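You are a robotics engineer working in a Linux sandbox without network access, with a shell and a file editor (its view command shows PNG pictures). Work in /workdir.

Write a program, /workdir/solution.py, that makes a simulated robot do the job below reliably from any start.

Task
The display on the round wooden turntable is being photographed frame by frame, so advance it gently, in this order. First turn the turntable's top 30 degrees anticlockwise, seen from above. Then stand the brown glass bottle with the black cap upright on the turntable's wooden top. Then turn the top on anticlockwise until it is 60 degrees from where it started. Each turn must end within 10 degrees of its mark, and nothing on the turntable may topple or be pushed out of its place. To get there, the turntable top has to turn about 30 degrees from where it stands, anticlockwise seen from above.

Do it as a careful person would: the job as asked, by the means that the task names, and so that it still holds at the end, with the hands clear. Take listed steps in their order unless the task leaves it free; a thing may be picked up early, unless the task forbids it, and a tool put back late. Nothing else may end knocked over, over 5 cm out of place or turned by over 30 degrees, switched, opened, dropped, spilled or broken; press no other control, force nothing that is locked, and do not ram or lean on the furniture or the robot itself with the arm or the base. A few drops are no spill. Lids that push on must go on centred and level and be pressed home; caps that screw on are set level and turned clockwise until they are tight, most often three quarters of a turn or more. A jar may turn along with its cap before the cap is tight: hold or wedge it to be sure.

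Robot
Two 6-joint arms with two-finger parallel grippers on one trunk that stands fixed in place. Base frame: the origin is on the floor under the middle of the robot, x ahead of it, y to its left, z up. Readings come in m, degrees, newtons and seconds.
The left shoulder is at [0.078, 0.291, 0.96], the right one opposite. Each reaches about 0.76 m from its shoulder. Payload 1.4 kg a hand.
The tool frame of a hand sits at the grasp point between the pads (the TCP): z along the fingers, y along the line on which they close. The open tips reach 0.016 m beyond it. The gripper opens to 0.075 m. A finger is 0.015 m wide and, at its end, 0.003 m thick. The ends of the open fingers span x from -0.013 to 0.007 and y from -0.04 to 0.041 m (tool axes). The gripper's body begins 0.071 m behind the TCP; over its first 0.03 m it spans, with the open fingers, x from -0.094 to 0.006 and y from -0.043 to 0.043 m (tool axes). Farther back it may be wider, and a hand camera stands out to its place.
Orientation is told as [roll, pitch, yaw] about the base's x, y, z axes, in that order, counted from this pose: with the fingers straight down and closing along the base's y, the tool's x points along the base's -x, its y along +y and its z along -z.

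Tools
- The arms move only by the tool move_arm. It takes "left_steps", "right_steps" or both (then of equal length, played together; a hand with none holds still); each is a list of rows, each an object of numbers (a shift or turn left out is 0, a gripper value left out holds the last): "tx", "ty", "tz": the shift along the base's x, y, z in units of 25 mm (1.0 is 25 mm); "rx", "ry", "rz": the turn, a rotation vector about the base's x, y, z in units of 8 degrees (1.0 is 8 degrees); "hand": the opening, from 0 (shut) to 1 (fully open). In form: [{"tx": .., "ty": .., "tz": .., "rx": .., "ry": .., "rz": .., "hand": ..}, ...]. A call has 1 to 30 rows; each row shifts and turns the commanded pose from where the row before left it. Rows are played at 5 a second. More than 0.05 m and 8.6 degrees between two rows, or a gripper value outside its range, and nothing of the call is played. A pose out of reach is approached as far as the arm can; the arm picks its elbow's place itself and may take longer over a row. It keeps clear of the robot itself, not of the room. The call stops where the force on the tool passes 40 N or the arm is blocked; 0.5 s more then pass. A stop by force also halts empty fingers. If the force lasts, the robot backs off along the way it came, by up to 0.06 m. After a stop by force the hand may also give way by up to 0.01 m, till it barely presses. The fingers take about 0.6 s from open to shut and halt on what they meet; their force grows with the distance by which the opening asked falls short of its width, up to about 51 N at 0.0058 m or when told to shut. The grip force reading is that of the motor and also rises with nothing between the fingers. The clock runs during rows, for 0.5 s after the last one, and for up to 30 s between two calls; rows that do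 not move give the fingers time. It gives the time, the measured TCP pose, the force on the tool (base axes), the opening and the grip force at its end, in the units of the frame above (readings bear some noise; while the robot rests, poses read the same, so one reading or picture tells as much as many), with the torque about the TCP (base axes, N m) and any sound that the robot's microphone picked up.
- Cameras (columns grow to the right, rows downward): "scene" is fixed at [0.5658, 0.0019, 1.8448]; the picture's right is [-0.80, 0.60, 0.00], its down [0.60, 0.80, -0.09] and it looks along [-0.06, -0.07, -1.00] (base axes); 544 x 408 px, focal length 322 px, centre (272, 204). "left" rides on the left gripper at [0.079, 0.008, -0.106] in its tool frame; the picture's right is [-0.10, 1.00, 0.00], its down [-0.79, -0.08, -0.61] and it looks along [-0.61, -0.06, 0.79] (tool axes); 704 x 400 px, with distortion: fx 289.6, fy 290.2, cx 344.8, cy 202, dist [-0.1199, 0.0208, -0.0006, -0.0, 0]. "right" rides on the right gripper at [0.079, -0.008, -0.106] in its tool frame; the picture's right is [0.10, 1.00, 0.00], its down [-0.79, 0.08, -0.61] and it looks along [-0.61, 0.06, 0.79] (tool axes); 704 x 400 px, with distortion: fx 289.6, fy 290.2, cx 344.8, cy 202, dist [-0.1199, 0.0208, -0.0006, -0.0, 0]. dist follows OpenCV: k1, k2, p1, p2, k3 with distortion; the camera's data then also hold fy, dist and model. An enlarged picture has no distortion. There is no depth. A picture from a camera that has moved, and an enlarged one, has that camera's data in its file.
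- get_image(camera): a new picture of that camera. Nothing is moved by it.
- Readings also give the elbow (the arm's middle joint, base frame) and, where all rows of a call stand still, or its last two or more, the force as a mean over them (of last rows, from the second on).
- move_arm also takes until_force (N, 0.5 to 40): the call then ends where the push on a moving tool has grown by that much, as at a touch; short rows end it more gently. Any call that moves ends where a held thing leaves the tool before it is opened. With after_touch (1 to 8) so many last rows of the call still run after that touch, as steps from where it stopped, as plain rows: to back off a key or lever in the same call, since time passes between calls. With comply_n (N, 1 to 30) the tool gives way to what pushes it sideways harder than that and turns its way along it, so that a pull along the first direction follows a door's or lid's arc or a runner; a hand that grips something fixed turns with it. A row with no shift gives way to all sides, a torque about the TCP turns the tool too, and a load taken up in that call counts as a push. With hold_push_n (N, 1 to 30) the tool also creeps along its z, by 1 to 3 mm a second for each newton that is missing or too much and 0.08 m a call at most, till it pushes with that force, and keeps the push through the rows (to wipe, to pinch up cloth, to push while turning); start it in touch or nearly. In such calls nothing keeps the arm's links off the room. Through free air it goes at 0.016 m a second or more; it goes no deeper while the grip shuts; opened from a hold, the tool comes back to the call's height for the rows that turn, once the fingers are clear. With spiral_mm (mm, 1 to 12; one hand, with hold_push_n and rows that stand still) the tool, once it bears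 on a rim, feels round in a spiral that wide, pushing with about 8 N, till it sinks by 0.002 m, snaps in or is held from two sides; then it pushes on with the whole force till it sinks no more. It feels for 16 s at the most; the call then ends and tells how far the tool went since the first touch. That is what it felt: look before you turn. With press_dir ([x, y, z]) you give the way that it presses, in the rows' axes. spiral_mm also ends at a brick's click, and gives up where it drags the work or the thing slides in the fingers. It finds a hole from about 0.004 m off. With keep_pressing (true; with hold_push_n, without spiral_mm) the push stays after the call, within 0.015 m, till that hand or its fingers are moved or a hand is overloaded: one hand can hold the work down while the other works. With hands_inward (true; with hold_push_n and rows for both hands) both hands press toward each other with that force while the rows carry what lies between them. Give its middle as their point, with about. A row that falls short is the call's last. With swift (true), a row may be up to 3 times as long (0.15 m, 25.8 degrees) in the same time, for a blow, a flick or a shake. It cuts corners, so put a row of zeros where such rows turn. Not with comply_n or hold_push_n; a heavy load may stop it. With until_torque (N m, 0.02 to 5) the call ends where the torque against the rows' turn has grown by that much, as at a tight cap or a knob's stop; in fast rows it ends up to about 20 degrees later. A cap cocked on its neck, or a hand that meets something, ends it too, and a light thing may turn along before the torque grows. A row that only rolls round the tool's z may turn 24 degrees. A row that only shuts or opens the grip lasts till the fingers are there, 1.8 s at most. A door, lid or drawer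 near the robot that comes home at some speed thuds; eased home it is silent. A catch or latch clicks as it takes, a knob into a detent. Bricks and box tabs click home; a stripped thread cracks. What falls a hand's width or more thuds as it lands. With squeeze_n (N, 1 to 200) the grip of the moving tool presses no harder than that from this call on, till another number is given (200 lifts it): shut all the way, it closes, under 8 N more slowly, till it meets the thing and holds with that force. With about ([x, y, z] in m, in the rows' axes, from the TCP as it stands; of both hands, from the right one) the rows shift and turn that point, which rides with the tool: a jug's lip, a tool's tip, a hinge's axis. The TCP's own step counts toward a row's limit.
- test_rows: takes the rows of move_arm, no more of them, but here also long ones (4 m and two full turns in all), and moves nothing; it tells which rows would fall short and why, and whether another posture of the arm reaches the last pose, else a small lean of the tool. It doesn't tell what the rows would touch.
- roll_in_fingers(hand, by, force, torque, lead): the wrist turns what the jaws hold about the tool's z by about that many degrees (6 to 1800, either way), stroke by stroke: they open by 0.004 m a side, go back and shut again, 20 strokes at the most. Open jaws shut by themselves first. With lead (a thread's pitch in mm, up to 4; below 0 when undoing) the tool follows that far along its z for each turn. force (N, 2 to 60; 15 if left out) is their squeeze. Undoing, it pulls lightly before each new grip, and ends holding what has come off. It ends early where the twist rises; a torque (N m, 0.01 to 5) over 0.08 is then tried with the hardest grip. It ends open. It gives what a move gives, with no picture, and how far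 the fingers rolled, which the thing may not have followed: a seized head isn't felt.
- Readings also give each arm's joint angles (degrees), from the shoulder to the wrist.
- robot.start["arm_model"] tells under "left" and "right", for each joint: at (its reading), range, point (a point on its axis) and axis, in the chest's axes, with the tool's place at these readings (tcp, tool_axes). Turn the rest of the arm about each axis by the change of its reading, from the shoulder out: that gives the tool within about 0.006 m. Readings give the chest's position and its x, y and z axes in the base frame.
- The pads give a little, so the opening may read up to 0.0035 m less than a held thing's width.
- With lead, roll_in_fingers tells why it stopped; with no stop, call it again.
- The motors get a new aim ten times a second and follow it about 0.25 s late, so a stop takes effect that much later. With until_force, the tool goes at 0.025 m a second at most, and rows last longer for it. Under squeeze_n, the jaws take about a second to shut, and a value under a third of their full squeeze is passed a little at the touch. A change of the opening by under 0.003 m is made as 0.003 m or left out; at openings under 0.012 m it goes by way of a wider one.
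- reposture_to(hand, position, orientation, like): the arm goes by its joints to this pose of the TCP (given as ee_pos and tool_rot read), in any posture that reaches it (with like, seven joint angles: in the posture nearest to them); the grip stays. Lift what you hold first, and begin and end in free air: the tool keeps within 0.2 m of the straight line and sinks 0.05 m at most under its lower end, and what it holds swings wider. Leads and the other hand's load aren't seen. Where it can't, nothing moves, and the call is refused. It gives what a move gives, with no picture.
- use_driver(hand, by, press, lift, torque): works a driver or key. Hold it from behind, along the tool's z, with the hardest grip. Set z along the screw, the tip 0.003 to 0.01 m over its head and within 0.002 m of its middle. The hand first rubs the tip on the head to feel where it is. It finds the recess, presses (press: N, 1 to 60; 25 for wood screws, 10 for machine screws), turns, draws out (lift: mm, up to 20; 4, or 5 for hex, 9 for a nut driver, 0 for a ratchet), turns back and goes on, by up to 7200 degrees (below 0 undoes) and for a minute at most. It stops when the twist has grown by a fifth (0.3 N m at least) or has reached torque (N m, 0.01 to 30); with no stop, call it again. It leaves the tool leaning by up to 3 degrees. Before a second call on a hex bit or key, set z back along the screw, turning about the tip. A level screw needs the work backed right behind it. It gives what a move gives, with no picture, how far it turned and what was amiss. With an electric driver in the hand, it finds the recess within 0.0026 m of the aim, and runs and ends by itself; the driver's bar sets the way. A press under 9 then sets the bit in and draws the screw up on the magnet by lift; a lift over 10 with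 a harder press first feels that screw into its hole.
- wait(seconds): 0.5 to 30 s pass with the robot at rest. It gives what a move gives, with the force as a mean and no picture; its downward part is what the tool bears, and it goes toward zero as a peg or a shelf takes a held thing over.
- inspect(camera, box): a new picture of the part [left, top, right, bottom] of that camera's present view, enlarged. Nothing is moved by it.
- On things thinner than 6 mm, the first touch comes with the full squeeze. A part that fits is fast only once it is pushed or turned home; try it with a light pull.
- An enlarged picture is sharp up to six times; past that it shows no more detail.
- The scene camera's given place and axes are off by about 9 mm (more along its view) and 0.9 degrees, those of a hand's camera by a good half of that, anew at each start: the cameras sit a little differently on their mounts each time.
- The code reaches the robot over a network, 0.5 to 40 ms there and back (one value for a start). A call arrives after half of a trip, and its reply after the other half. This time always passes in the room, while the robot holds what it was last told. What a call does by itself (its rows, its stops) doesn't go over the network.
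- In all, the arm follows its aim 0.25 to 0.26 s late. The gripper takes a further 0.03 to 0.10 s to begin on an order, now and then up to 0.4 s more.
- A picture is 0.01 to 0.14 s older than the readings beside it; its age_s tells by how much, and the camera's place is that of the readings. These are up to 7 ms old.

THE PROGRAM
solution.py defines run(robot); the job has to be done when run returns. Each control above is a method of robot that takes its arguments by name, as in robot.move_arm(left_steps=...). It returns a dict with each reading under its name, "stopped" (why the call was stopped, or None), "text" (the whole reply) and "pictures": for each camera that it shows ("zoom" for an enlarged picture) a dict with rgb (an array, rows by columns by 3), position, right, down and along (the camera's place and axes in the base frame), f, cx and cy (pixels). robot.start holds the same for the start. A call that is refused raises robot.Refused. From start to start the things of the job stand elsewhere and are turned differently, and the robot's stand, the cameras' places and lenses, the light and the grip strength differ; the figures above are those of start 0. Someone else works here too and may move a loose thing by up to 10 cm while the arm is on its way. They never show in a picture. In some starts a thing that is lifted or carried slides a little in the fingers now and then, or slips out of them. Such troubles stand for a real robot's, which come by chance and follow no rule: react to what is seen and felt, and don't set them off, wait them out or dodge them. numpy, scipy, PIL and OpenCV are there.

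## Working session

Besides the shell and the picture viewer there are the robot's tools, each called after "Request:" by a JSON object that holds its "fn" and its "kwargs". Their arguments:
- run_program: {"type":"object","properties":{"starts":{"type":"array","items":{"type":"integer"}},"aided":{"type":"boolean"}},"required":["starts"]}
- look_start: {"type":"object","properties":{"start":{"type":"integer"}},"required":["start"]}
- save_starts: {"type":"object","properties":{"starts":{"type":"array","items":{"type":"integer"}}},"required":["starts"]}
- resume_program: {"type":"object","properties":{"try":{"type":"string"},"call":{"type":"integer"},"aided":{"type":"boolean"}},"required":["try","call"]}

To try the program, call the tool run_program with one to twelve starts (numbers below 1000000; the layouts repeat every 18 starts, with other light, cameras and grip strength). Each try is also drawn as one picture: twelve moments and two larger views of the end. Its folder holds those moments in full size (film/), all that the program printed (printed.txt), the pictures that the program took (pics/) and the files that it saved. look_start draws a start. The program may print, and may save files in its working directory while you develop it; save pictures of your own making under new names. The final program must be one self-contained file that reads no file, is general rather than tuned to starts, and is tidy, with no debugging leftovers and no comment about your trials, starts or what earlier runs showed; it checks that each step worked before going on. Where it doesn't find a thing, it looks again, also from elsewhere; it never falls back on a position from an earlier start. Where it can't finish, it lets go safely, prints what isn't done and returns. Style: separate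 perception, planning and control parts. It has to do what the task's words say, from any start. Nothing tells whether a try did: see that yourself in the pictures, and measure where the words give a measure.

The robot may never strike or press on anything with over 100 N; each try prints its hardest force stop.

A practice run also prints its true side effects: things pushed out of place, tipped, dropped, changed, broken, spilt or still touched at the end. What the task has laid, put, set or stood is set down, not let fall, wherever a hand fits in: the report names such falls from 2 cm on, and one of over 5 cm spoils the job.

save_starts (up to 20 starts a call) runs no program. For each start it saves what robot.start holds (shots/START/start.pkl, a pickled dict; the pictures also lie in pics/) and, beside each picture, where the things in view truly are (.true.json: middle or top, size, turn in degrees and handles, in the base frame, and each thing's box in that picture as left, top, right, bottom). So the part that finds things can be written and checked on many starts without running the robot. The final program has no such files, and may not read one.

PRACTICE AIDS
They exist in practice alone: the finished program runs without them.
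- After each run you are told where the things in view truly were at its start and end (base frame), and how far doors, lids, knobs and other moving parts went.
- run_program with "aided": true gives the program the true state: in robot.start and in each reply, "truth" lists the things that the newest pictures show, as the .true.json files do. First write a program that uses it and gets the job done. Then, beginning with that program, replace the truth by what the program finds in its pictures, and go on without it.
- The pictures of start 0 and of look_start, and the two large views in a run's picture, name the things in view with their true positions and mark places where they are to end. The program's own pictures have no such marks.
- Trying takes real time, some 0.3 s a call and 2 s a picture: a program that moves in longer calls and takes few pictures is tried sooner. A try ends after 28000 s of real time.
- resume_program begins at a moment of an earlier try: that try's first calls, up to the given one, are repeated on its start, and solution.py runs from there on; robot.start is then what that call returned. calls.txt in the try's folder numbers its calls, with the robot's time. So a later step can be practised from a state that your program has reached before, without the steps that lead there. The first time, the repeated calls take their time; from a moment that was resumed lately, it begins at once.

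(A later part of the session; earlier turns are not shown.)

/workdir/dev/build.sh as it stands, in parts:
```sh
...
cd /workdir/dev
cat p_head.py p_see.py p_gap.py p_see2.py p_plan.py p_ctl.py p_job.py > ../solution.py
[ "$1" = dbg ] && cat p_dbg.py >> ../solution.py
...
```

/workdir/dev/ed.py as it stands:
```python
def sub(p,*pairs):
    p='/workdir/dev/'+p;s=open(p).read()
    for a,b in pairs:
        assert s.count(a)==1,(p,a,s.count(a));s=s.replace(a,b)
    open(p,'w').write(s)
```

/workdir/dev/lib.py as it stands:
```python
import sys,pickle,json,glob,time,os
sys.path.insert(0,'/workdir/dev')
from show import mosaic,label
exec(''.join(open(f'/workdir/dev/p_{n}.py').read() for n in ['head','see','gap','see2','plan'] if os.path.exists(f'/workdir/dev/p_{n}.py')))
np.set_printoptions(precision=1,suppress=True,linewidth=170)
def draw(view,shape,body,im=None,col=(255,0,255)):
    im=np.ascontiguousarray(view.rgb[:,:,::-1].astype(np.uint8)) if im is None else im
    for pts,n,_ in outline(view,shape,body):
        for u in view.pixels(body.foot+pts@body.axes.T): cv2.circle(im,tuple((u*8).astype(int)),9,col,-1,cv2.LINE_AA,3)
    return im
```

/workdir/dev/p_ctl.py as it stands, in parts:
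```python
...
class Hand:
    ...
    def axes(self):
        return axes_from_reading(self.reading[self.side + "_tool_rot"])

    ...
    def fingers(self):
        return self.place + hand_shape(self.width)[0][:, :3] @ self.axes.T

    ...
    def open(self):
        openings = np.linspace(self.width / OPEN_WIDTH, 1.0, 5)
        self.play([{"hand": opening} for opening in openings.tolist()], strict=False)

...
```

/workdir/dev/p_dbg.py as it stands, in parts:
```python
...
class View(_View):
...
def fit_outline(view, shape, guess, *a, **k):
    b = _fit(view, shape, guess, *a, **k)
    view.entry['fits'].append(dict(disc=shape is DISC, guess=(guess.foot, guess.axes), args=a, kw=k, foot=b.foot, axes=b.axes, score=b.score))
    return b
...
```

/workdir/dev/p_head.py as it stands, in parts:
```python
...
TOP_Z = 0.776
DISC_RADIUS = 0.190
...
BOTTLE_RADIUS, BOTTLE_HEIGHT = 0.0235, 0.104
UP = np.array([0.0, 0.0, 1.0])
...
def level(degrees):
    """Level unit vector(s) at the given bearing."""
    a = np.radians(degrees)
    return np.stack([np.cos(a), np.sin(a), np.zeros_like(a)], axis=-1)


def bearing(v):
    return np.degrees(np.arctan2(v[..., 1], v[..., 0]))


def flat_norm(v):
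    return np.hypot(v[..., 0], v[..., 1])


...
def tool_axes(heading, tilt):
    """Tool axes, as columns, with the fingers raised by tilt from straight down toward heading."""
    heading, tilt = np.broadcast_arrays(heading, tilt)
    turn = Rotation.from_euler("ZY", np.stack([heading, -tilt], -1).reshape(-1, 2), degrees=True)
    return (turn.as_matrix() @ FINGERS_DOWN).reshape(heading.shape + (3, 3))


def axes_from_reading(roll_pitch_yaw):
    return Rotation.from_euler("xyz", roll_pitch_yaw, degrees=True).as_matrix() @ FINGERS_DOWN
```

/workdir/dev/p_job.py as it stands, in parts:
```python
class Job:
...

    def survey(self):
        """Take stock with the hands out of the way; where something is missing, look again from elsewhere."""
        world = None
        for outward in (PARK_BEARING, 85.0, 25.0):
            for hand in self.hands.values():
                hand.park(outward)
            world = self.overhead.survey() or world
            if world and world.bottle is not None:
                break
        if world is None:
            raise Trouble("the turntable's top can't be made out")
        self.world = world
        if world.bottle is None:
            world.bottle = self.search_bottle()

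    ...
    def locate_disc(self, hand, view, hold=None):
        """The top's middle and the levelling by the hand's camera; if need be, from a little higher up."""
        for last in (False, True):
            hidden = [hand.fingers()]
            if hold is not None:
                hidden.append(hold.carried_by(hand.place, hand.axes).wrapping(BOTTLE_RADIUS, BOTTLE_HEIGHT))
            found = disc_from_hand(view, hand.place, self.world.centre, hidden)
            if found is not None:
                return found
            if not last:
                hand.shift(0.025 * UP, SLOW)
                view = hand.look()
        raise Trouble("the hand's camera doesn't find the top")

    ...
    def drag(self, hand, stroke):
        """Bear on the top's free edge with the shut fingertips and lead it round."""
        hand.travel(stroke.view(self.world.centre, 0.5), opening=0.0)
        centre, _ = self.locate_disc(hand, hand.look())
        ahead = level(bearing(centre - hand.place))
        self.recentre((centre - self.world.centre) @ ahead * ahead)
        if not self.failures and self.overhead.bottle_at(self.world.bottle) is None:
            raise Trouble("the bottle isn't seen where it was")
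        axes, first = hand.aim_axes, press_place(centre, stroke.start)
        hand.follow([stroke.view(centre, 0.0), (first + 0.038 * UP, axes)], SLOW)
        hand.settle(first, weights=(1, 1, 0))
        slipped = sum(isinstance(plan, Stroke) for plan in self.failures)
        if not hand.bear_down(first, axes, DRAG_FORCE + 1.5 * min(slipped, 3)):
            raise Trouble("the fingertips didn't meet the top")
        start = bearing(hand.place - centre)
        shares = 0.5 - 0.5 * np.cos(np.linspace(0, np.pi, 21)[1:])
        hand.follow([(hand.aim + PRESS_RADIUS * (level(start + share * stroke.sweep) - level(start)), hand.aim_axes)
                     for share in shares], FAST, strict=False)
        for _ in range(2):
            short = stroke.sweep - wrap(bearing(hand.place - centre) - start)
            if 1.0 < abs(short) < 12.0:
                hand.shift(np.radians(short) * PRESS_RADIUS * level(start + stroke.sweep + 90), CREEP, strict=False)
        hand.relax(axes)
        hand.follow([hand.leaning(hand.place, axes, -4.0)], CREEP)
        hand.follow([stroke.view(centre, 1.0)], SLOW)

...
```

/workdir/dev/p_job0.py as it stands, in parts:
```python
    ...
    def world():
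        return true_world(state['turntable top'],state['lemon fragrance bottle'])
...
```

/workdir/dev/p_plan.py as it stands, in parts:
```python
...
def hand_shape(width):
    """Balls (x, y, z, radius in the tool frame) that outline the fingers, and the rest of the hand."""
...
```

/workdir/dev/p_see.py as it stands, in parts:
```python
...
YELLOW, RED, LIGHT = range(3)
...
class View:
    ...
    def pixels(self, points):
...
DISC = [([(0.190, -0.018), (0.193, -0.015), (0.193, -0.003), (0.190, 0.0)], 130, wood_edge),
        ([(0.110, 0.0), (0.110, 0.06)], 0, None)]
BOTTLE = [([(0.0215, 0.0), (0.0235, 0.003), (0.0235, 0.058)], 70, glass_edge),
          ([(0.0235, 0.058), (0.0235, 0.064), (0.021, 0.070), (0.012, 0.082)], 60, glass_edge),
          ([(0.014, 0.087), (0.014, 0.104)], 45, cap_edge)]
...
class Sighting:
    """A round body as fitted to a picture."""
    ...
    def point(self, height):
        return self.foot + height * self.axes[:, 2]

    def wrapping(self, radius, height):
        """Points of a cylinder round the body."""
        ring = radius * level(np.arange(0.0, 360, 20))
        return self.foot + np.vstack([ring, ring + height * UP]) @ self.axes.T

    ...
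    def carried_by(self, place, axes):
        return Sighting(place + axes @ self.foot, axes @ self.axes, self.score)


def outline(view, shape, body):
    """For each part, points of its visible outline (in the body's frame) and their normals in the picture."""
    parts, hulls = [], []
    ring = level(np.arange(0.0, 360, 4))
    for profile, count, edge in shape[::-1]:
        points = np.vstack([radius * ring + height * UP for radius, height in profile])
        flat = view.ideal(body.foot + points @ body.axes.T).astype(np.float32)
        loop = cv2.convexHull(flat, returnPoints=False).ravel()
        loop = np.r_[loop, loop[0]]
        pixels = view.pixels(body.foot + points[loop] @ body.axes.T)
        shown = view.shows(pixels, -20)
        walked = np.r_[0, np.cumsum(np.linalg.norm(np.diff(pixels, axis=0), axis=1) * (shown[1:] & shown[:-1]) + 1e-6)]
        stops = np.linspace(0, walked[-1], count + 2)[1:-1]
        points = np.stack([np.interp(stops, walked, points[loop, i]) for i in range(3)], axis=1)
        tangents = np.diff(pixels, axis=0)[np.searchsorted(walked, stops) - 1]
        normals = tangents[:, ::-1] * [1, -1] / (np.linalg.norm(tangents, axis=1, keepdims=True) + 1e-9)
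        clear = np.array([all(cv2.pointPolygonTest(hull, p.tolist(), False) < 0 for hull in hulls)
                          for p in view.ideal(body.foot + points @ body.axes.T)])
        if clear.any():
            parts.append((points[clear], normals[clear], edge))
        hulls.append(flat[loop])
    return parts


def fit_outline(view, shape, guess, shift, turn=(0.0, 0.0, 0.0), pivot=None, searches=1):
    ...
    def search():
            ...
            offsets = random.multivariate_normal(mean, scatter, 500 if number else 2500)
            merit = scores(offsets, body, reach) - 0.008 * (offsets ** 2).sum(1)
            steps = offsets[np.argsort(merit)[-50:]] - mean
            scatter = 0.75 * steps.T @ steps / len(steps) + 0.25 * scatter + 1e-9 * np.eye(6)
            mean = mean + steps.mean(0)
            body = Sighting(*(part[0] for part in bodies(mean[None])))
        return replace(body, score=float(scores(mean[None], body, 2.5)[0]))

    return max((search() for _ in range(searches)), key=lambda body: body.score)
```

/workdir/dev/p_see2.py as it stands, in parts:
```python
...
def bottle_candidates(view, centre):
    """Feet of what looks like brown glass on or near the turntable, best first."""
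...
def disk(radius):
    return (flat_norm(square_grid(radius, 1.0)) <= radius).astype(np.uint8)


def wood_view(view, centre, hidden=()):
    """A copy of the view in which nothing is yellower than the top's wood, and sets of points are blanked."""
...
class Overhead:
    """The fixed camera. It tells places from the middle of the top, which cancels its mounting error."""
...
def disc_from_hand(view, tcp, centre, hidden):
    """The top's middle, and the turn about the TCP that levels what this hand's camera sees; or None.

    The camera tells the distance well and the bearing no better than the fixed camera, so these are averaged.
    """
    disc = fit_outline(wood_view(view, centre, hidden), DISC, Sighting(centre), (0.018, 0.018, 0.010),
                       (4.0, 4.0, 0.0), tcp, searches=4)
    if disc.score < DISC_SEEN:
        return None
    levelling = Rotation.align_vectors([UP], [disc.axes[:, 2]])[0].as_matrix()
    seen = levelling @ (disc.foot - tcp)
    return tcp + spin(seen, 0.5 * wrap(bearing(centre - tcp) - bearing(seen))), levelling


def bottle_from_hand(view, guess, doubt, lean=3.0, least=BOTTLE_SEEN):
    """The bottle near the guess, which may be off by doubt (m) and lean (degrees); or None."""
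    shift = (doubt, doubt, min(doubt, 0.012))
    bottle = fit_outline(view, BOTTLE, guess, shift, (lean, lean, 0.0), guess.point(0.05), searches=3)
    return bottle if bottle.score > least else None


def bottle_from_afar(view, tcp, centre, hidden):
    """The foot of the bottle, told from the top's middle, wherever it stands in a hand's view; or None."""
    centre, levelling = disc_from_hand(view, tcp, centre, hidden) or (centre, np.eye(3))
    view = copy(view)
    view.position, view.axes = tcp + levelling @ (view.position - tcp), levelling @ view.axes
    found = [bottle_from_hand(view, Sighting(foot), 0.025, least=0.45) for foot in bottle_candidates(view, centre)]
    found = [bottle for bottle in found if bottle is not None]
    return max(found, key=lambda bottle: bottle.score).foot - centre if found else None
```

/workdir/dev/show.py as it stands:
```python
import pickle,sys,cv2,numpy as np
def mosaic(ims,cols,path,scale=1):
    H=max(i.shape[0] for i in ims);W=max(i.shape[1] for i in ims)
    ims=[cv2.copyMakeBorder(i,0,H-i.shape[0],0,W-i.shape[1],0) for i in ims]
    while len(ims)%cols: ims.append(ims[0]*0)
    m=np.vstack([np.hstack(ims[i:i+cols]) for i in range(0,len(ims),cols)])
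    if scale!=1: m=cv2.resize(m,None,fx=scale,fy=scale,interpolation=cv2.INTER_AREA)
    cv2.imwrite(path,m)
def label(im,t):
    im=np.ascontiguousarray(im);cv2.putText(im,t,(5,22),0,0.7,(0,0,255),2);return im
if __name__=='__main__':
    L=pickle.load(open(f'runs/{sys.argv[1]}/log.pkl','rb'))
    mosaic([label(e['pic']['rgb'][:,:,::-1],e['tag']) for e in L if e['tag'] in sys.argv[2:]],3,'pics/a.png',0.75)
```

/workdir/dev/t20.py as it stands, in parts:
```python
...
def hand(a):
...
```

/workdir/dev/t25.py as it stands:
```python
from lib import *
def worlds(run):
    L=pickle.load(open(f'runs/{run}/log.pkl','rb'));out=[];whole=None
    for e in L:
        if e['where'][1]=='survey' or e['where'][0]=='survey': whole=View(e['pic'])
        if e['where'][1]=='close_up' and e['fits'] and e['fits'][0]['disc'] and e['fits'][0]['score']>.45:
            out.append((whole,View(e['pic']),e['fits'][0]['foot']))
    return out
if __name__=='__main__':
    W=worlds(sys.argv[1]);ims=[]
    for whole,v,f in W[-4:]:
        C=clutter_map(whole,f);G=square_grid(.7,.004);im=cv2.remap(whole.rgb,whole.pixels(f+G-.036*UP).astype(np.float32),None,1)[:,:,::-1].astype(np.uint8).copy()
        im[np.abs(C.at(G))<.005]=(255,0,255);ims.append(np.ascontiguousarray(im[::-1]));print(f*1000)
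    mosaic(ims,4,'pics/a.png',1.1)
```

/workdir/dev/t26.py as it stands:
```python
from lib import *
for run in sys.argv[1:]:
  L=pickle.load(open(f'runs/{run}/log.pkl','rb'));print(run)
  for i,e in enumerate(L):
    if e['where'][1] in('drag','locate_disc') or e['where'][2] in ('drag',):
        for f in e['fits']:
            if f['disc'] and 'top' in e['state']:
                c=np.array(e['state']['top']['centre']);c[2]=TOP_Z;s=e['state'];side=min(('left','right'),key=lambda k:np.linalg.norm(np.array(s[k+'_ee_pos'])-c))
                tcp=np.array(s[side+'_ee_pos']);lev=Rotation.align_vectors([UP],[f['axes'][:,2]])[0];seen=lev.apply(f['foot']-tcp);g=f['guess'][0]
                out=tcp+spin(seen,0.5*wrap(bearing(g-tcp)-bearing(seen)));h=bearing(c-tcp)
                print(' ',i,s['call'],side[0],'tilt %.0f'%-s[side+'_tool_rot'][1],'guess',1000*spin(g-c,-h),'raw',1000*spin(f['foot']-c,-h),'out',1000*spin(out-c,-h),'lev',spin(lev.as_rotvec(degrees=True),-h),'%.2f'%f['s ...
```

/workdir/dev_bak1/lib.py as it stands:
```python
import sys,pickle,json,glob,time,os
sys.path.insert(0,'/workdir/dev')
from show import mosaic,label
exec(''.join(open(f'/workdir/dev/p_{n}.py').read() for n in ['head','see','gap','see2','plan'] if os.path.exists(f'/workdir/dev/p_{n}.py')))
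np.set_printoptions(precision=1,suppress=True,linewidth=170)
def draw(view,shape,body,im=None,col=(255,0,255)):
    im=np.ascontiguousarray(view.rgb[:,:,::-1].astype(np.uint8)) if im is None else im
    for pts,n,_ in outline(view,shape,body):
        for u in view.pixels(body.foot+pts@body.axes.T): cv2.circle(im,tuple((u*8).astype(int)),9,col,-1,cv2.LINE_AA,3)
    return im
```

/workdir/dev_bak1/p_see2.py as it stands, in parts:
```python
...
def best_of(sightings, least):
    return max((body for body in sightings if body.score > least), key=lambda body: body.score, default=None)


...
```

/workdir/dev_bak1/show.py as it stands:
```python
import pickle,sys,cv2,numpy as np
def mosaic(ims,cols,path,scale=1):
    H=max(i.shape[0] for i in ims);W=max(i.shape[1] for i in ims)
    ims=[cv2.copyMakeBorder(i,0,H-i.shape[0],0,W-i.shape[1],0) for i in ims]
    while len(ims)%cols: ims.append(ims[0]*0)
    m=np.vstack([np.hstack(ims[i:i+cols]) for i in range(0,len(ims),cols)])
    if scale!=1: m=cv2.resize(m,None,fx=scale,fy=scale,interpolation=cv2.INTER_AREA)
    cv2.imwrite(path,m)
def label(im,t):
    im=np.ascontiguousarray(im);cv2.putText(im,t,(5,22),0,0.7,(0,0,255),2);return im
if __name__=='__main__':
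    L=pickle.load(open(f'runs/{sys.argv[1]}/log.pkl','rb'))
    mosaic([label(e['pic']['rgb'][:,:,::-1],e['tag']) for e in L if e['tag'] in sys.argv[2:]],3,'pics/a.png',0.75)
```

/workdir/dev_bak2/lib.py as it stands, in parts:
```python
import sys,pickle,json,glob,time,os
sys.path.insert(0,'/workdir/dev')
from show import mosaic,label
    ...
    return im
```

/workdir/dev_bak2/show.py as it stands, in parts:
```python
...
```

```bash
cd /workdir; python3 dev/t26.py 028_start7; cat dev/v.py | head -30; python3 dev/v.py 028_start7 | head -8 | cut -c1-200
```

```text
028_start7
  4 9 r tilt 36 guess [27.8  4.2  0. ] raw [ 26.7 -19.2 -17.3] out [ 27.7  -0.8 -16.6] lev [ 5.4 -0.4  0. ] 0.78
  9 27 r tilt 36 guess [4.8 2.  0. ] raw [ 8.4 -5.6  6.6] out [ 4.8 -0.8 -0. ] lev [0.9 1.7 0. ] 0.87
  22 77 r tilt 35 guess [3.3 8.1 0. ] raw [ 4.7 -4.7  5.8] out [3.4 3.3 3.1] lev [1.5 0.6 0. ] 0.83
from lib import *
# usage: v.py RUN [indices...] ; without indices lists entries
L=pickle.load(open(glob.glob(f'runs/*{sys.argv[1]}/log.pkl')[-1],'rb'))
if len(sys.argv)==2:
    print('; '.join(f"{i} c{e['state'].get('call')} {e['where'][1]} {[round(f['score'],2) for f in e['fits']]}".replace(', ',',') for i,e in enumerate(L)))
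else:
    ims=[]
    for i in map(int,sys.argv[2:]):
        e=L[i];v=View(e['pic']);im=np.ascontiguousarray(e['pic']['rgb'][:,:,::-1])
        for f in e['fits']: im=draw(v,DISC if f['disc'] else BOTTLE,Sighting(f['foot'],f['axes']),im)
        ims.append(label(im,f"{i} {[round(f['score'],2) for f in e['fits']]}"))
    mosaic(ims,2 if len(ims)<5 else 3,'pics/a.png',1 if len(ims)<5 else 0.75)
0 c3 survey [0.73,0.08,0.39,0.31]; 1 c4 close_up [1.04,0.71,0.07,0.08,0.11]; 2 c5 close_up [-0.25]; 3 c6 close_up [0.59]; 4 c9 look [0.78]; 5 c10 close_up [0.59]; 6 c22 survey [0.73,0.08,0.39,0.32]; 7
```

```bash
cd /workdir; python3 dev/v.py 028_start7 4 9
```

```text
(no output)
```

View /workdir/pics/a.png

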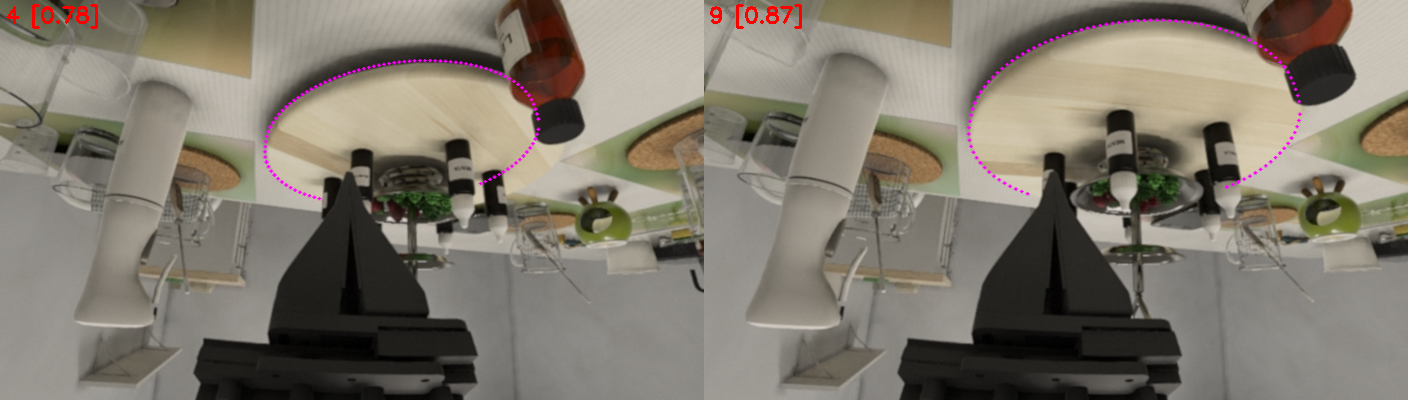

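```bash
cd /workdir; cat > dev/t28.py <<'E'
from lib import *
from multiprocessing import Pool
if not os.path.exists('dev/views.pkl'):
    V=[];seen=set()
    for p in sorted(glob.glob('runs/01[7-9]*/log.pkl')+glob.glob('runs/02*/log.pkl'))[::-1]:
        for i,e in enumerate(pickle.load(open(p,'rb'))):
            s=e['state']
            if e['where'][1:]==['look','drag'] and 'top' in s:
                c=np.array(s['top']['centre']);c[2]=TOP_Z;side=min(('left','right'),key=lambda k:np.linalg.norm(np.array(s[k+'_ee_pos'])-c))
                tcp=np.array(s[side+'_ee_pos']);key=(p.split('_')[1],*np.round(tcp/.04).astype(int))
                if -s[side+'_tool_rot'][1]>39 or key in seen: continue
                seen.add(key);b=np.array(s['bottle']['centre'])-.05*UP
                V.append(dict(name=f'{p[5:-8]}:{i}',pic=e['pic'],c=c,tcp=tcp,axes=axes_from_reading(s[side+'_tool_rot']),b=b-c))
    pickle.dump(V,open('dev/views.pkl','wb'))
V=pickle.load(open('dev/views.pkl','rb'))
def raw(view,tcp,g,hidden,searches=4,shift=(0.018,0.018,0.010)):
    return fit_outline(wood_view(view,g,hidden),DISC,Sighting(g),shift,(4.0,4.0,0.0),tcp,searches=searches)
def rel(d,tcp):
    s=Rotation.align_vectors([UP],[d.axes[:,2]])[0].apply(d.foot-tcp);return np.array([flat_norm(s),np.radians(bearing(s))*flat_norm(s),s[2]])
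exec(open('dev/t28m.py').read())
def work(v):
    view=View(v['pic']);F=v['tcp']+hand_shape(0.0)[0][:,:3]@v['axes'].T;R=np.random.default_rng(len(v['name'])+int(v['tcp'][0]*1e4));o=[]
    ref=rel(raw(view,v['tcp'],v['c'],[F,Sighting(v['c']+v['b']).wrapping(.035,.11)],8),v['tcp'])
    for k in range(2):
        g=v['c']+0.03*level(R.uniform(0,360))
        o.append([rel(m(view,v['tcp'],g,F,v['b']),v['tcp'])-ref for m in M])
    return o
if __name__=='__main__':
    t=time.time();E=np.array(Pool(2).map(work,V))*1000;print(len(V),time.time()-t)
    for j in range(len(M)):
        e=np.linalg.norm(E[:,:,j],axis=-1);print(j,'median %.1f'%np.median(e),'>8:',(e>8).sum(),'>15:',(e>15).sum(),[(V[i]['name'],e[i].round().tolist()) for i in np.argsort(-e.max(1))[:4]])
E
cat > dev/t28m.py <<'E'
def m0(view,tcp,g,F,b): return raw(view,tcp,g,[F])
def m1(view,tcp,g,F,b): return raw(view,tcp,g,[F,Sighting(g+b).wrapping(.04,.11)])
def m2(view,tcp,g,F,b):
    d=raw(view,tcp,g,[F,Sighting(g+b).wrapping(.04,.11)],2,(.025,.025,.012))
    return fit_outline(wood_view(view,d.foot,[F,Sighting(d.foot+d.axes@b,d.axes).wrapping(.03,.11)]),DISC,d,(.012,.012,.008),(3.,3.,0),tcp,searches=2)
M=[m0,m1,m2]
E
OMP_NUM_THREADS=1 timeout 570 python3 dev/t28.py
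```

```text
37 66.57277011871338
0 median 1.1 >8: 3 >15: 3 [('028_start7:4', [7.0, 30.0]), ('028_start7:22', [16.0, 15.0]), ('028_start3:3', [5.0, 6.0]), ('028_start7:9', [5.0, 5.0])]
1 median 1.0 >8: 9 >15: 6 [('028_start7:9', [41.0, 3.0]), ('028_start7:4', [4.0, 24.0]), ('019_start12:19', [23.0, 1.0]), ('028_start0:25', [15.0, 17.0])]
2 median 0.9 >8: 5 >15: 3 [('028_start7:9', [43.0, 2.0]), ('027_start27:3', [27.0, 0.0]), ('028_start7:22', [14.0, 16.0]), ('028_start7:4', [4.0, 9.0])]
```

```bash
cd /workdir; cat > dev/t28m.py <<'E'
def m3(view,tcp,g,F,b):
    w=wood_view(view,g,[F]);G=[g]+list(g+.025*level(np.arange(0,360,60.)))
    return max((fit_outline(w,DISC,Sighting(x),(.012,.012,.01),(4.,4.,0),tcp) for x in G),key=lambda d:d.score)
def glass(view):
    v=copy(view);m=cv2.morphologyEx((view.features[...,RED]>.2).astype(np.uint8),cv2.MORPH_OPEN,disk(2))
    v.features=np.where(cv2.dilate(m,disk(3))[...,None],np.nan,view.features);return v
def m5(view,tcp,g,F,b): return raw(glass(view),tcp,g,[F])
def m6(view,tcp,g,F,b): return m3(glass(view),tcp,g,F,b)
def m0(view,tcp,g,F,b): return raw(view,tcp,g,[F])
M=[m0,m3,m5,m6]
E
sed -i 's/ref=rel(raw(view,v\[.tcp.\],v\[.c.\],\[F,Sighting(v\[.c.\]+v\[.b.\]).wrapping(.035,.11)\],8)/ref=rel(raw(view,v["tcp"],v["c"],[F],8,(.008,.008,.008))/; s/for k in range(2):/for k in range(4):/' dev/t28.py; OMP_NUM_THREADS=1 timeout 570 python3 dev/t28.py
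```

```text
37 180.87234902381897
0 median 0.8 >8: 4 >15: 4 [('020_start16:4', [0.0, 0.0, 1.0, 42.0]), ('027_start27:3', [0.0, 1.0, 37.0, 0.0]), ('028_start7:4', [6.0, 31.0, 31.0, 6.0]), ('019_start12:5', [1.0, 1.0, 1.0, 5.0])]
1 median 0.6 >8: 2 >15: 2 [('028_start7:4', [1.0, 31.0, 31.0, 0.0]), ('019_start12:5', [1.0, 0.0, 1.0, 5.0]), ('028_start2:4', [3.0, 2.0, 3.0, 1.0]), ('025_start13:5', [0.0, 0.0, 0.0, 3.0])]
2 median 0.8 >8: 2 >15: 2 [('020_start16:4', [0.0, 0.0, 1.0, 42.0]), ('027_start27:3', [0.0, 1.0, 37.0, 0.0]), ('019_start12:5', [1.0, 1.0, 1.0, 5.0]), ('028_start7:4', [4.0, 1.0, 0.0, 2.0])]
3 median 0.7 >8: 2 >15: 2 [('028_start7:4', [0.0, 33.0, 30.0, 1.0]), ('019_start12:5', [1.0, 0.0, 1.0, 5.0]), ('026_start109:19', [4.0, 2.0, 2.0, 3.0]), ('028_start2:4', [3.0, 2.0, 3.0, 2.0])]
```

```bash
cd /workdir; cat > dev/t29.py <<'E'
from t28 import *
def w2(v):
    view=View(v['pic']);F=v['tcp']+hand_shape(0.0)[0][:,:3]@v['axes'].T
    d=raw(view,v['tcp'],v['c'],[F],4,(.008,.008,.008));r=rel(d,v['tcp']);t=v['c']-v['tcp']
    return [*(1000*(r-[flat_norm(t),np.radians(bearing(t))*flat_norm(t),t[2]])),100*d.score]
E=np.array(Pool(2).map(w2,V));print(E.mean(0),E.std(0),E.min(0),E.max(0))
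v=[v for v in V if v['name']=='028_start7:4'][0];view=View(v['pic']);F=v['tcp']+hand_shape(0.0)[0][:,:3]@v['axes'].T;h=bearing(v['c']-v['tcp'])
for x in (0,.028):
  for y in (0,.028):
    d=fit_outline(wood_view(view,v['c']+x*level(h),[F]),DISC,Sighting(v['c']+y*level(h)),(.008,.008,.01),(4.,4.,0),v['tcp']);print(x,y,rel(d,v['tcp'])*1000,d.score)
E
cd dev; sed -i "s#'dev/#'/workdir/dev/#g" t28.py; cd ..; PYTHONPATH=dev OMP_NUM_THREADS=1 python3 dev/t29.py
```

```text
Traceback (most recent call last):
  File "/workdir/dev/t29.py", line 1, in <module>
    from t28 import *
  File "/workdir/dev/t28.py", line 1, in <module>
    from lib import *
  File "/workdir/dev/lib.py", line 3, in <module>
    from show import mosaic,label
  File "/workdir/dev/show.py", line 1, in <module>
    import pickle,sys,cv2,numpy as np
ModuleNotFoundError: No module named 'cv2'
```

```bash
cd /workdir; OMP_NUM_THREADS=1 python3 dev/t29.py
```

```text
[-0.4  0.6  0.2 90.9] [4.9 9.3 5.3 7.1] [-13.4 -22.3 -13.3  70.2] [  7.1  14.7   9.5 102.1]
0 0 [ 257.5  155.1 -129.8] 0.741645097732544
0 0.028 [ 281.5  167.4 -141.1] 0.7768270373344421
0.028 0 [ 257.7  154.6 -130.8] 0.7563729882240295
0.028 0.028 [ 281.4  167.4 -141. ] 0.7774834632873535
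```

```bash
cd /workdir; rm dev/views.pkl; python3 - <<'E'
p='dev/t28.py';s=open(p).read()
s=s.replace("e['where'][1:]==['look','drag'] and","e['where'][1]=='look' and e['where'][2] in('drag','bring_over_spot') and")
s=s.replace("if -s[side+'_tool_rot'][1]>39 or key in seen: continue","held=e['where'][2]!='drag'\n                if (-s[side+'_tool_rot'][1]>39 and not held) or key in seen or (held and len(e['fits'])<2): continue")
s=s.replace("b=b-c))","b=b-c,held=Sighting(e['fits'][0]['foot'],e['fits'][0]['axes']).wrapping(BOTTLE_RADIUS,BOTTLE_HEIGHT) if held else None,w=s[side+'_gripper_width']))")
a=s.index('def work');b=s.index("if __name__")
s=s[:a]+'''def work(v):
    view=View(v['pic']);F=v['tcp']+hand_shape(v['w'])[0][:,:3]@v['axes'].T;R=np.random.default_rng(len(v['name'])+int(v['tcp'][0]*1e4));o=[]
    def hid(g):
        if v['held'] is not None: return [F,v['held']]
        B=bottle_from_hand(view,Sighting(g+v['b']),.02,least=.35)
        return [F]+([B.wrapping(BOTTLE_RADIUS,BOTTLE_HEIGHT)] if B else [])
    ref=rel(raw(view,v["tcp"],v["c"],hid(v['c']),4,(.008,.008,.008)),v['tcp'])
    for k in range(3):
        g=v['c']+(0.03 if v['held'] is None else .018)*level(R.uniform(0,360));H=hid(g)
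        o.append([rel(m(view,v['tcp'],g,H),v['tcp'])-ref for m in M])
    return o
'''+s[b:]
s=s.replace("    for j in range(len(M)):\n        e=np.linalg.norm(E[:,:,j],axis=-1);","    for j in range(len(M)):\n      for h in (0,1):\n        e=np.linalg.norm(E[:,:,j],axis=-1)*np.array([(v['held'] is not None)==h for v in V])[:,None];").replace("np.median(e)","np.median(e[e>0])")
open(p,'w').write(s)
E
cat > dev/t28m.py <<'E'
def m3(view,tcp,g,H):
    w=wood_view(view,g,H);G=[g]+list(g+.022*level(np.arange(0,360,72.)))
    return max((fit_outline(w,DISC,Sighting(x),(.012,.012,.008),(4.,4.,0),tcp) for x in G),key=lambda d:d.score)
def m0(view,tcp,g,H): return raw(view,tcp,g,H)
M=[m0,m3]
E
OMP_NUM_THREADS=1 timeout 570 python3 dev/t28.py
```

```text
85 172.67308974266052
0 median 0.7 >8: 1 >15: 1 [('027_start27:3', [0.0, 1.0, 37.0]), ('019_start5:19', [0.0, 0.0, 4.0]), ('028_start7:9', [3.0, 2.0, 1.0]), ('028_start2:4', [2.0, 3.0, 3.0])]
0 median 0.7 >8: 2 >15: 0 [('028_start3:12', [13.0, 1.0, 0.0]), ('026_start109:13', [4.0, 4.0, 11.0]), ('020_start16:12', [4.0, 7.0, 4.0]), ('020_start14:11', [3.0, 6.0, 6.0])]
1 median 0.5 >8: 0 >15: 0 [('019_start5:19', [1.0, 0.0, 3.0]), ('028_start2:4', [1.0, 3.0, 3.0]), ('019_start9:16', [1.0, 3.0, 1.0]), ('019_start12:19', [1.0, 2.0, 1.0])]
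1 median 0.7 >8: 2 >15: 0 [('028_start3:12', [13.0, 1.0, 1.0]), ('020_start16:12', [4.0, 6.0, 10.0]), ('026_start109:14', [2.0, 2.0, 7.0]), ('020_start14:11', [6.0, 6.0, 6.0])]
```

```bash
cd /workdir/dev; python3 - <<'E'
from ed import sub
sub('p_see2.py',
('''    disc = fit_outline(wood_view(view, centre, hidden), DISC, Sighting(centre), (0.018, 0.018, 0.010),
                       (4.0, 4.0, 0.0), tcp, searches=4)
''','''    view = wood_view(view, centre, hidden)
    disc = best_of(fit_outline(view, DISC, Sighting(guess), (0.012, 0.012, 0.008), (4.0, 4.0, 0.0), tcp)
                   for guess in [centre, *(centre + 0.022 * level(np.arange(0.0, 360, 72)))])
'''),
('''    found = [bottle for bottle in found if bottle is not None]
    return max(found, key=lambda bottle: bottle.score).foot - centre if found else None''',
'''    return best_of(filter(None, found)).foot - centre if any(found) else None'''),
('''    def survey(self):''','''    def find_fallen(self):
        """The bottle where it lies on the table, or None."""
        for foot in bottle_candidates(self.whole, self.disc.foot)[:3]:
            middle = foot + BOTTLE_RADIUS * UP
            view = self.close_up(middle, 0.12)
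            guesses = [Sighting(middle - 0.04 * axes[:, 2], axes) for axes in tool_axes(np.arange(0.0, 360, 45), 90.0)]
            bottle = best_of(fit_outline(view, BOTTLE, guess, (0.015, 0.015, 0.0), (0.0, 0.0, 22.0), middle)
                             for guess in guesses)
            if bottle.score > 0.33 and flat_norm(bottle.point(0.05) - self.disc.foot) > DISC_RADIUS:
                return replace(bottle, foot=bottle.foot - self.disc.foot)
        return None

    def survey(self):'''))
sub('p_see.py',
('''def outline(view''','''def best_of(sightings):
    return max(sightings, key=lambda body: body.score)


def outline(view'''),
("return max((search() for _ in range(searches)), key=lambda body: body.score)","return best_of(search() for _ in range(searches))"))
sub('p_job.py',
('''            hidden = [hand.fingers()]
            if hold is not None:
                hidden.append(hold.carried_by(hand.place, hand.axes).wrapping(BOTTLE_RADIUS, BOTTLE_HEIGHT))
''','''            if hold is None:
                bottle = bottle_from_hand(view, Sighting(self.world.centre + self.world.bottle), 0.02, least=0.35)
            else:
                bottle = hold.carried_by(hand.place, hand.axes)
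            hidden = [hand.fingers()] + ([bottle.wrapping(BOTTLE_RADIUS, BOTTLE_HEIGHT)] if bottle else [])
'''))
E
cd ..; cat > dev/t30.py <<'E'
from lib import *
from t25 import worlds
ims=[]
for run in ('028_start2','028_start3'):
    L=pickle.load(open(f'runs/{run}/log.pkl','rb'));whole,v,f=worlds(run)[-1];s=L[-1]['state']
    C=[e for e in L if e['where'][1:]==['close_up','bottle_at']]
    O=Overhead(None);O.whole=whole;O.disc=Sighting(f)
    def close_up(p,half):
        w=min((View(e['pic']) for e in C[-6:]),key=lambda w:np.linalg.norm(w.pixels(p)-w.size/2));O.last=w;return w
    O.close_up=close_up;t=time.time();b=O.find_fallen()
    print(np.array(s['bottle']['centre'])*1000-np.array(s['top']['centre'])*1000,b and (b.point(.05)*1000,bearing(b.axes[:,2]),b.score),time.time()-t,[round(e['fits'][0]['score'],2) for e in C[-6:]])
    if b: ims.append(draw(O.last,BOTTLE,replace(b,foot=b.foot+f)))
mosaic(ims,2,'pics/a.png',1)
E
python3 dev/t30.py
```

```text
[-331.  -11.   -4.] (array([-326.8,   -8.4,  -12.5]), np.float64(-162.73049013622315), 0.3790455758571625) 1.1767587661743164 [0.24, 0.13, 0.14, 0.24, 0.14, 0.14]
[-283.   24.   -4.] (array([-280.4,   25.6,  -12.5]), np.float64(176.302977195531), 0.5832937955856323) 1.1657330989837646 [0.23, 0.18, 0.22, 0.23, 0.17, 0.17]
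```

View /workdir/pics/a.png

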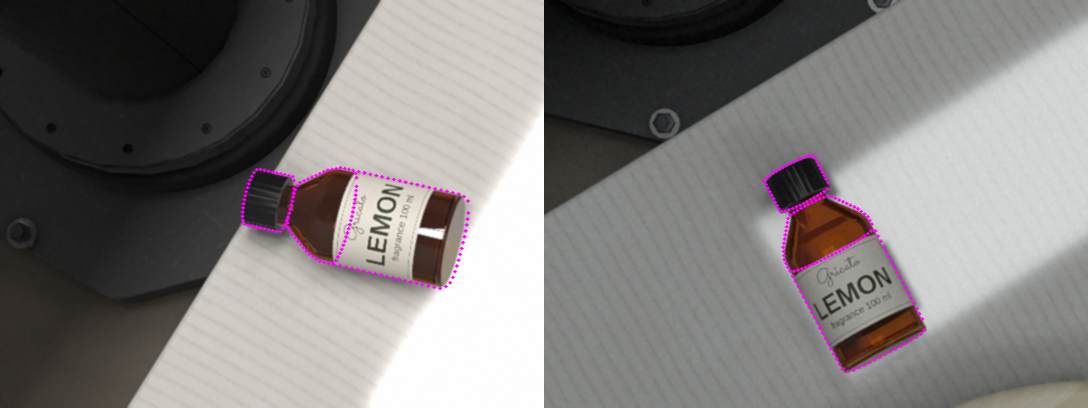

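```bash
cd /workdir; cat dev/build.sh; wc -l dev/p_*.py; cat dev/p_head.py dev/p_see.py
```

```text
#!/bin/sh
cd /workdir/dev
cat p_head.py p_see.py p_gap.py p_see2.py p_plan.py p_ctl.py p_job.py > ../solution.py
[ "$1" = dbg ] && cat p_dbg.py >> ../solution.py
python3 -m py_compile ../solution.py; wc -l ../solution.py
   14 dev/p_aid.py
  139 dev/p_ctl.py
   63 dev/p_dbg.py
   26 dev/p_fault.py
   22 dev/p_gap.py
   66 dev/p_head.py
  218 dev/p_job.py
   73 dev/p_job0.py
  351 dev/p_plan.py
    9 dev/p_probe.py
   14 dev/p_res.py
  165 dev/p_see.py
  229 dev/p_see2.py
 1389 total
"""Advance a turntable by 30 degrees, stand a bottle on it, and advance it to 60 degrees."""
from contextlib import suppress
from copy import copy
from dataclasses import dataclass, field, replace

import cv2
import numpy as np
from scipy import ndimage
from scipy.spatial.transform import Rotation

# The job (degrees).
FIRST_MARK, SECOND_MARK = 30.0, 60.0
MARK_AIM, MARK_LIMIT = 4.5, 8.5
MOST_ATTEMPTS = 18

# Sizes of the things (m). A profile lists (radius, height over the foot) of a round body.
TABLE_Z = 0.740
TOP_Z = 0.776
DISC_RADIUS = 0.190
DISPLAY_HEIGHT = 0.096
STAND_TIERS = ((0.093, 0.055), (0.072, 0.145), (0.045, 0.215))
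BOTTLE_RADIUS, BOTTLE_HEIGHT = 0.0235, 0.104

UP = np.array([0.0, 0.0, 1.0])
FINGERS_DOWN = np.diag([-1.0, 1.0, -1.0])


class Trouble(Exception):
    """A step that could not be done."""


def level(degrees):
    """Level unit vector(s) at the given bearing."""
    a = np.radians(degrees)
    return np.stack([np.cos(a), np.sin(a), np.zeros_like(a)], axis=-1)


def bearing(v):
    return np.degrees(np.arctan2(v[..., 1], v[..., 0]))


def flat_norm(v):
    return np.hypot(v[..., 0], v[..., 1])


def wrap(degrees):
    return (degrees + 180.0) % 360.0 - 180.0


def spin(v, degrees):
    """Vector(s) turned about the vertical."""
    c, s = np.cos(np.radians(degrees)), np.sin(np.radians(degrees))
    x, y = c * v[..., 0] - s * v[..., 1], s * v[..., 0] + c * v[..., 1]
    return np.stack([x, y, v[..., 2] + np.zeros_like(x)], axis=-1)


def tool_axes(heading, tilt):
    """Tool axes, as columns, with the fingers raised by tilt from straight down toward heading."""
    heading, tilt = np.broadcast_arrays(heading, tilt)
    turn = Rotation.from_euler("ZY", np.stack([heading, -tilt], -1).reshape(-1, 2), degrees=True)
    return (turn.as_matrix() @ FINGERS_DOWN).reshape(heading.shape + (3, 3))


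def axes_from_reading(roll_pitch_yaw):
    return Rotation.from_euler("xyz", roll_pitch_yaw, degrees=True).as_matrix() @ FINGERS_DOWN


# ======================================================================================
# Perception
# ======================================================================================

YELLOW, RED, LIGHT = range(3)
DISC_SEEN, BOTTLE_SEEN, GRAIN_SEEN = 0.35, 0.22, 0.35    # least scores that count as a find


class View:
    """A picture with its camera. Its features are yellowness, redness and log brightness."""

    def __init__(self, picture):
        self.position = np.array(picture["position"], float)
        self.axes = np.array([picture["right"], picture["down"], picture["along"]], float).T
        self.focal = np.array([picture["f"], picture.get("fy", picture["f"])])
        self.middle = np.array([picture["cx"], picture["cy"]]) - 0.5
        self.distortion = np.array(picture.get("dist", np.zeros(5)), float)
        self.rgb = cv2.GaussianBlur(picture["rgb"].astype(np.float32), (0, 0), 0.8)
        self.size = np.array(self.rgb.shape[1::-1])
        red, green, blue = self.rgb.transpose(2, 0, 1)
        grey = self.rgb.mean(2)
        self.features = np.dstack([((red + green) / 2 - blue) / (grey + 20), (red - green) / (red + green + 30),
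                                   np.log(grey + 10)])

    def ideal(self, points):
        local = (points - self.position) @ self.axes
        return local[..., :2] / np.maximum(local[..., 2:], 1e-3)

    def pixels(self, points):
        xy = self.ideal(points)
        k1, k2, p1, p2, k3 = self.distortion
        x, y = xy[..., 0], xy[..., 1]
        r2 = np.minimum(x * x + y * y, 3.0)
        radial = 1 + r2 * (k1 + r2 * (k2 + r2 * k3))
        bent = np.stack([x * radial + p2 * (r2 + 2 * x * x), y * radial + p1 * (r2 + 2 * y * y)], axis=-1)
        return np.clip(self.middle + self.focal * bent, -9999, 9999)

    def shows(self, pixels, margin=0):
        return ((pixels >= margin) & (pixels <= self.size - 1 - margin)).all(-1)

    def sample(self, pixels):
        """Features at a two-dimensional array of pixels; NaN outside the picture."""
        return cv2.remap(self.features, pixels.astype(np.float32), None, cv2.INTER_LINEAR, borderValue=(np.nan,) * 3)

    def at(self, points):
        return self.sample(self.pixels(points))

    def pixel_size(self, point):
        return np.linalg.norm(point - self.position) / self.focal[0]


def wood_edge(inside, outside):
    """For views in which yellowness is counted from that of the wood."""
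    step = inside - outside
    shaded = np.clip(step[..., LIGHT] / 0.5, 0, 1) * (step[..., YELLOW] > 0)
    rim = np.clip(np.tanh(step[..., YELLOW] / 0.06) + 0.4 * shaded, -0.3, 1.2) * (outside[..., LIGHT] > 3.0)
    return rim - 0.3 * np.clip(1 + outside[..., YELLOW] / 0.04, 0, 1) * (outside[..., LIGHT] > 4.6)


def glass_edge(inside, outside):
    tint_in, tint_out = (np.minimum(side[..., YELLOW] + side[..., RED], 0.55) for side in (inside, outside))
    return np.clip((tint_in - tint_out) / 0.3, -0.3, 1) * (inside[..., RED] > 0.04)


def cap_edge(inside, outside):
    lighter = np.maximum(outside[..., LIGHT], 4.0) - np.maximum(inside[..., LIGHT], 4.0)
    redder = outside[..., RED] - inside[..., RED]
    return np.clip(np.maximum(lighter / 0.6, redder / 0.17), -0.3, 1) * (inside[..., RED] < 0.13)


# A shape lists its convex parts, the foremost last: (radius, height) pairs, edge samples, the edge's look.
DISC = [([(0.190, -0.018), (0.193, -0.015), (0.193, -0.003), (0.190, 0.0)], 130, wood_edge),
        ([(0.110, 0.0), (0.110, 0.06)], 0, None)]
BOTTLE = [([(0.0215, 0.0), (0.0235, 0.003), (0.0235, 0.058)], 70, glass_edge),
          ([(0.0235, 0.058), (0.0235, 0.064), (0.021, 0.070), (0.012, 0.082)], 60, glass_edge),
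          ([(0.014, 0.087), (0.014, 0.104)], 45, cap_edge)]


@dataclass
class Sighting:
    """A round body as fitted to a picture."""

    foot: np.ndarray
    axes: np.ndarray = field(default_factory=lambda: np.eye(3))
    score: float = 0.0

    def point(self, height):
        return self.foot + height * self.axes[:, 2]

    def wrapping(self, radius, height):
        """Points of a cylinder round the body."""
        ring = radius * level(np.arange(0.0, 360, 20))
        return self.foot + np.vstack([ring, ring + height * UP]) @ self.axes.T

    def seen_from(self, place, axes):
        return Sighting((self.foot - place) @ axes, axes.T @ self.axes, self.score)

    def carried_by(self, place, axes):
        return Sighting(place + axes @ self.foot, axes @ self.axes, self.score)


def best_of(sightings):
    return max(sightings, key=lambda body: body.score)


def outline(view, shape, body):
    """For each part, points of its visible outline (in the body's frame) and their normals in the picture."""
    parts, hulls = [], []
    ring = level(np.arange(0.0, 360, 4))
    for profile, count, edge in shape[::-1]:
        points = np.vstack([radius * ring + height * UP for radius, height in profile])
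        flat = view.ideal(body.foot + points @ body.axes.T).astype(np.float32)
        loop = cv2.convexHull(flat, returnPoints=False).ravel()
        loop = np.r_[loop, loop[0]]
        pixels = view.pixels(body.foot + points[loop] @ body.axes.T)
        shown = view.shows(pixels, -20)
        walked = np.r_[0, np.cumsum(np.linalg.norm(np.diff(pixels, axis=0), axis=1) * (shown[1:] & shown[:-1]) + 1e-6)]
        stops = np.linspace(0, walked[-1], count + 2)[1:-1]
        points = np.stack([np.interp(stops, walked, points[loop, i]) for i in range(3)], axis=1)
        tangents = np.diff(pixels, axis=0)[np.searchsorted(walked, stops) - 1]
        normals = tangents[:, ::-1] * [1, -1] / (np.linalg.norm(tangents, axis=1, keepdims=True) + 1e-9)
        clear = np.array([all(cv2.pointPolygonTest(hull, p.tolist(), False) < 0 for hull in hulls)
                          for p in view.ideal(body.foot + points @ body.axes.T)])
        if clear.any():
            parts.append((points[clear], normals[clear], edge))
        hulls.append(flat[loop])
    return parts


def fit_outline(view, shape, guess, shift, turn=(0.0, 0.0, 0.0), pivot=None, searches=1):
    """Fit a shape to a picture by shrinking random searches around a guess.

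    shift (m) and turn (degrees, about the pivot) tell how far the guess may be off in the base axes.
    """
    spread = np.r_[shift, np.radians(turn)]
    pivot = guess.foot if pivot is None else pivot
    random = np.random.default_rng(0)
    girth = shape[0][0][1][0] / view.pixel_size(guess.foot)
    widest = np.clip(max(shift) / view.pixel_size(guess.foot), 2.0, np.clip(0.45 * girth, 2.0, 20.0))

    def bodies(offsets):
        turns = Rotation.from_rotvec(offsets[:, 3:] * spread[3:]).as_matrix()
        return pivot + offsets[:, :3] * spread[:3] + turns @ (guess.foot - pivot), turns @ guess.axes

    def scores(offsets, around, reach):
        feet, axes = bodies(offsets)
        edges = []
        for points, normals, edge in outline(view, shape, around):
            pixels = view.pixels(feet[:, None] + points @ axes.transpose(0, 2, 1))
            edges.append(edge(view.sample(pixels - reach * normals), view.sample(pixels + reach * normals)))
        return np.nan_to_num(np.hstack(edges)).mean(1)

    def search():
        mean, scatter, body = np.zeros(6), np.eye(6), guess
        for number, reach in enumerate(np.geomspace(widest, 1.5, 18)):
            offsets = random.multivariate_normal(mean, scatter, 500 if number else 2500)
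            merit = scores(offsets, body, reach) - 0.008 * (offsets ** 2).sum(1)
            steps = offsets[np.argsort(merit)[-50:]] - mean
            scatter = 0.75 * steps.T @ steps / len(steps) + 0.25 * scatter + 1e-9 * np.eye(6)
            mean = mean + steps.mean(0)
            body = Sighting(*(part[0] for part in bodies(mean[None])))
        return replace(body, score=float(scores(mean[None], body, 2.5)[0]))

    return best_of(search() for _ in range(searches))
```

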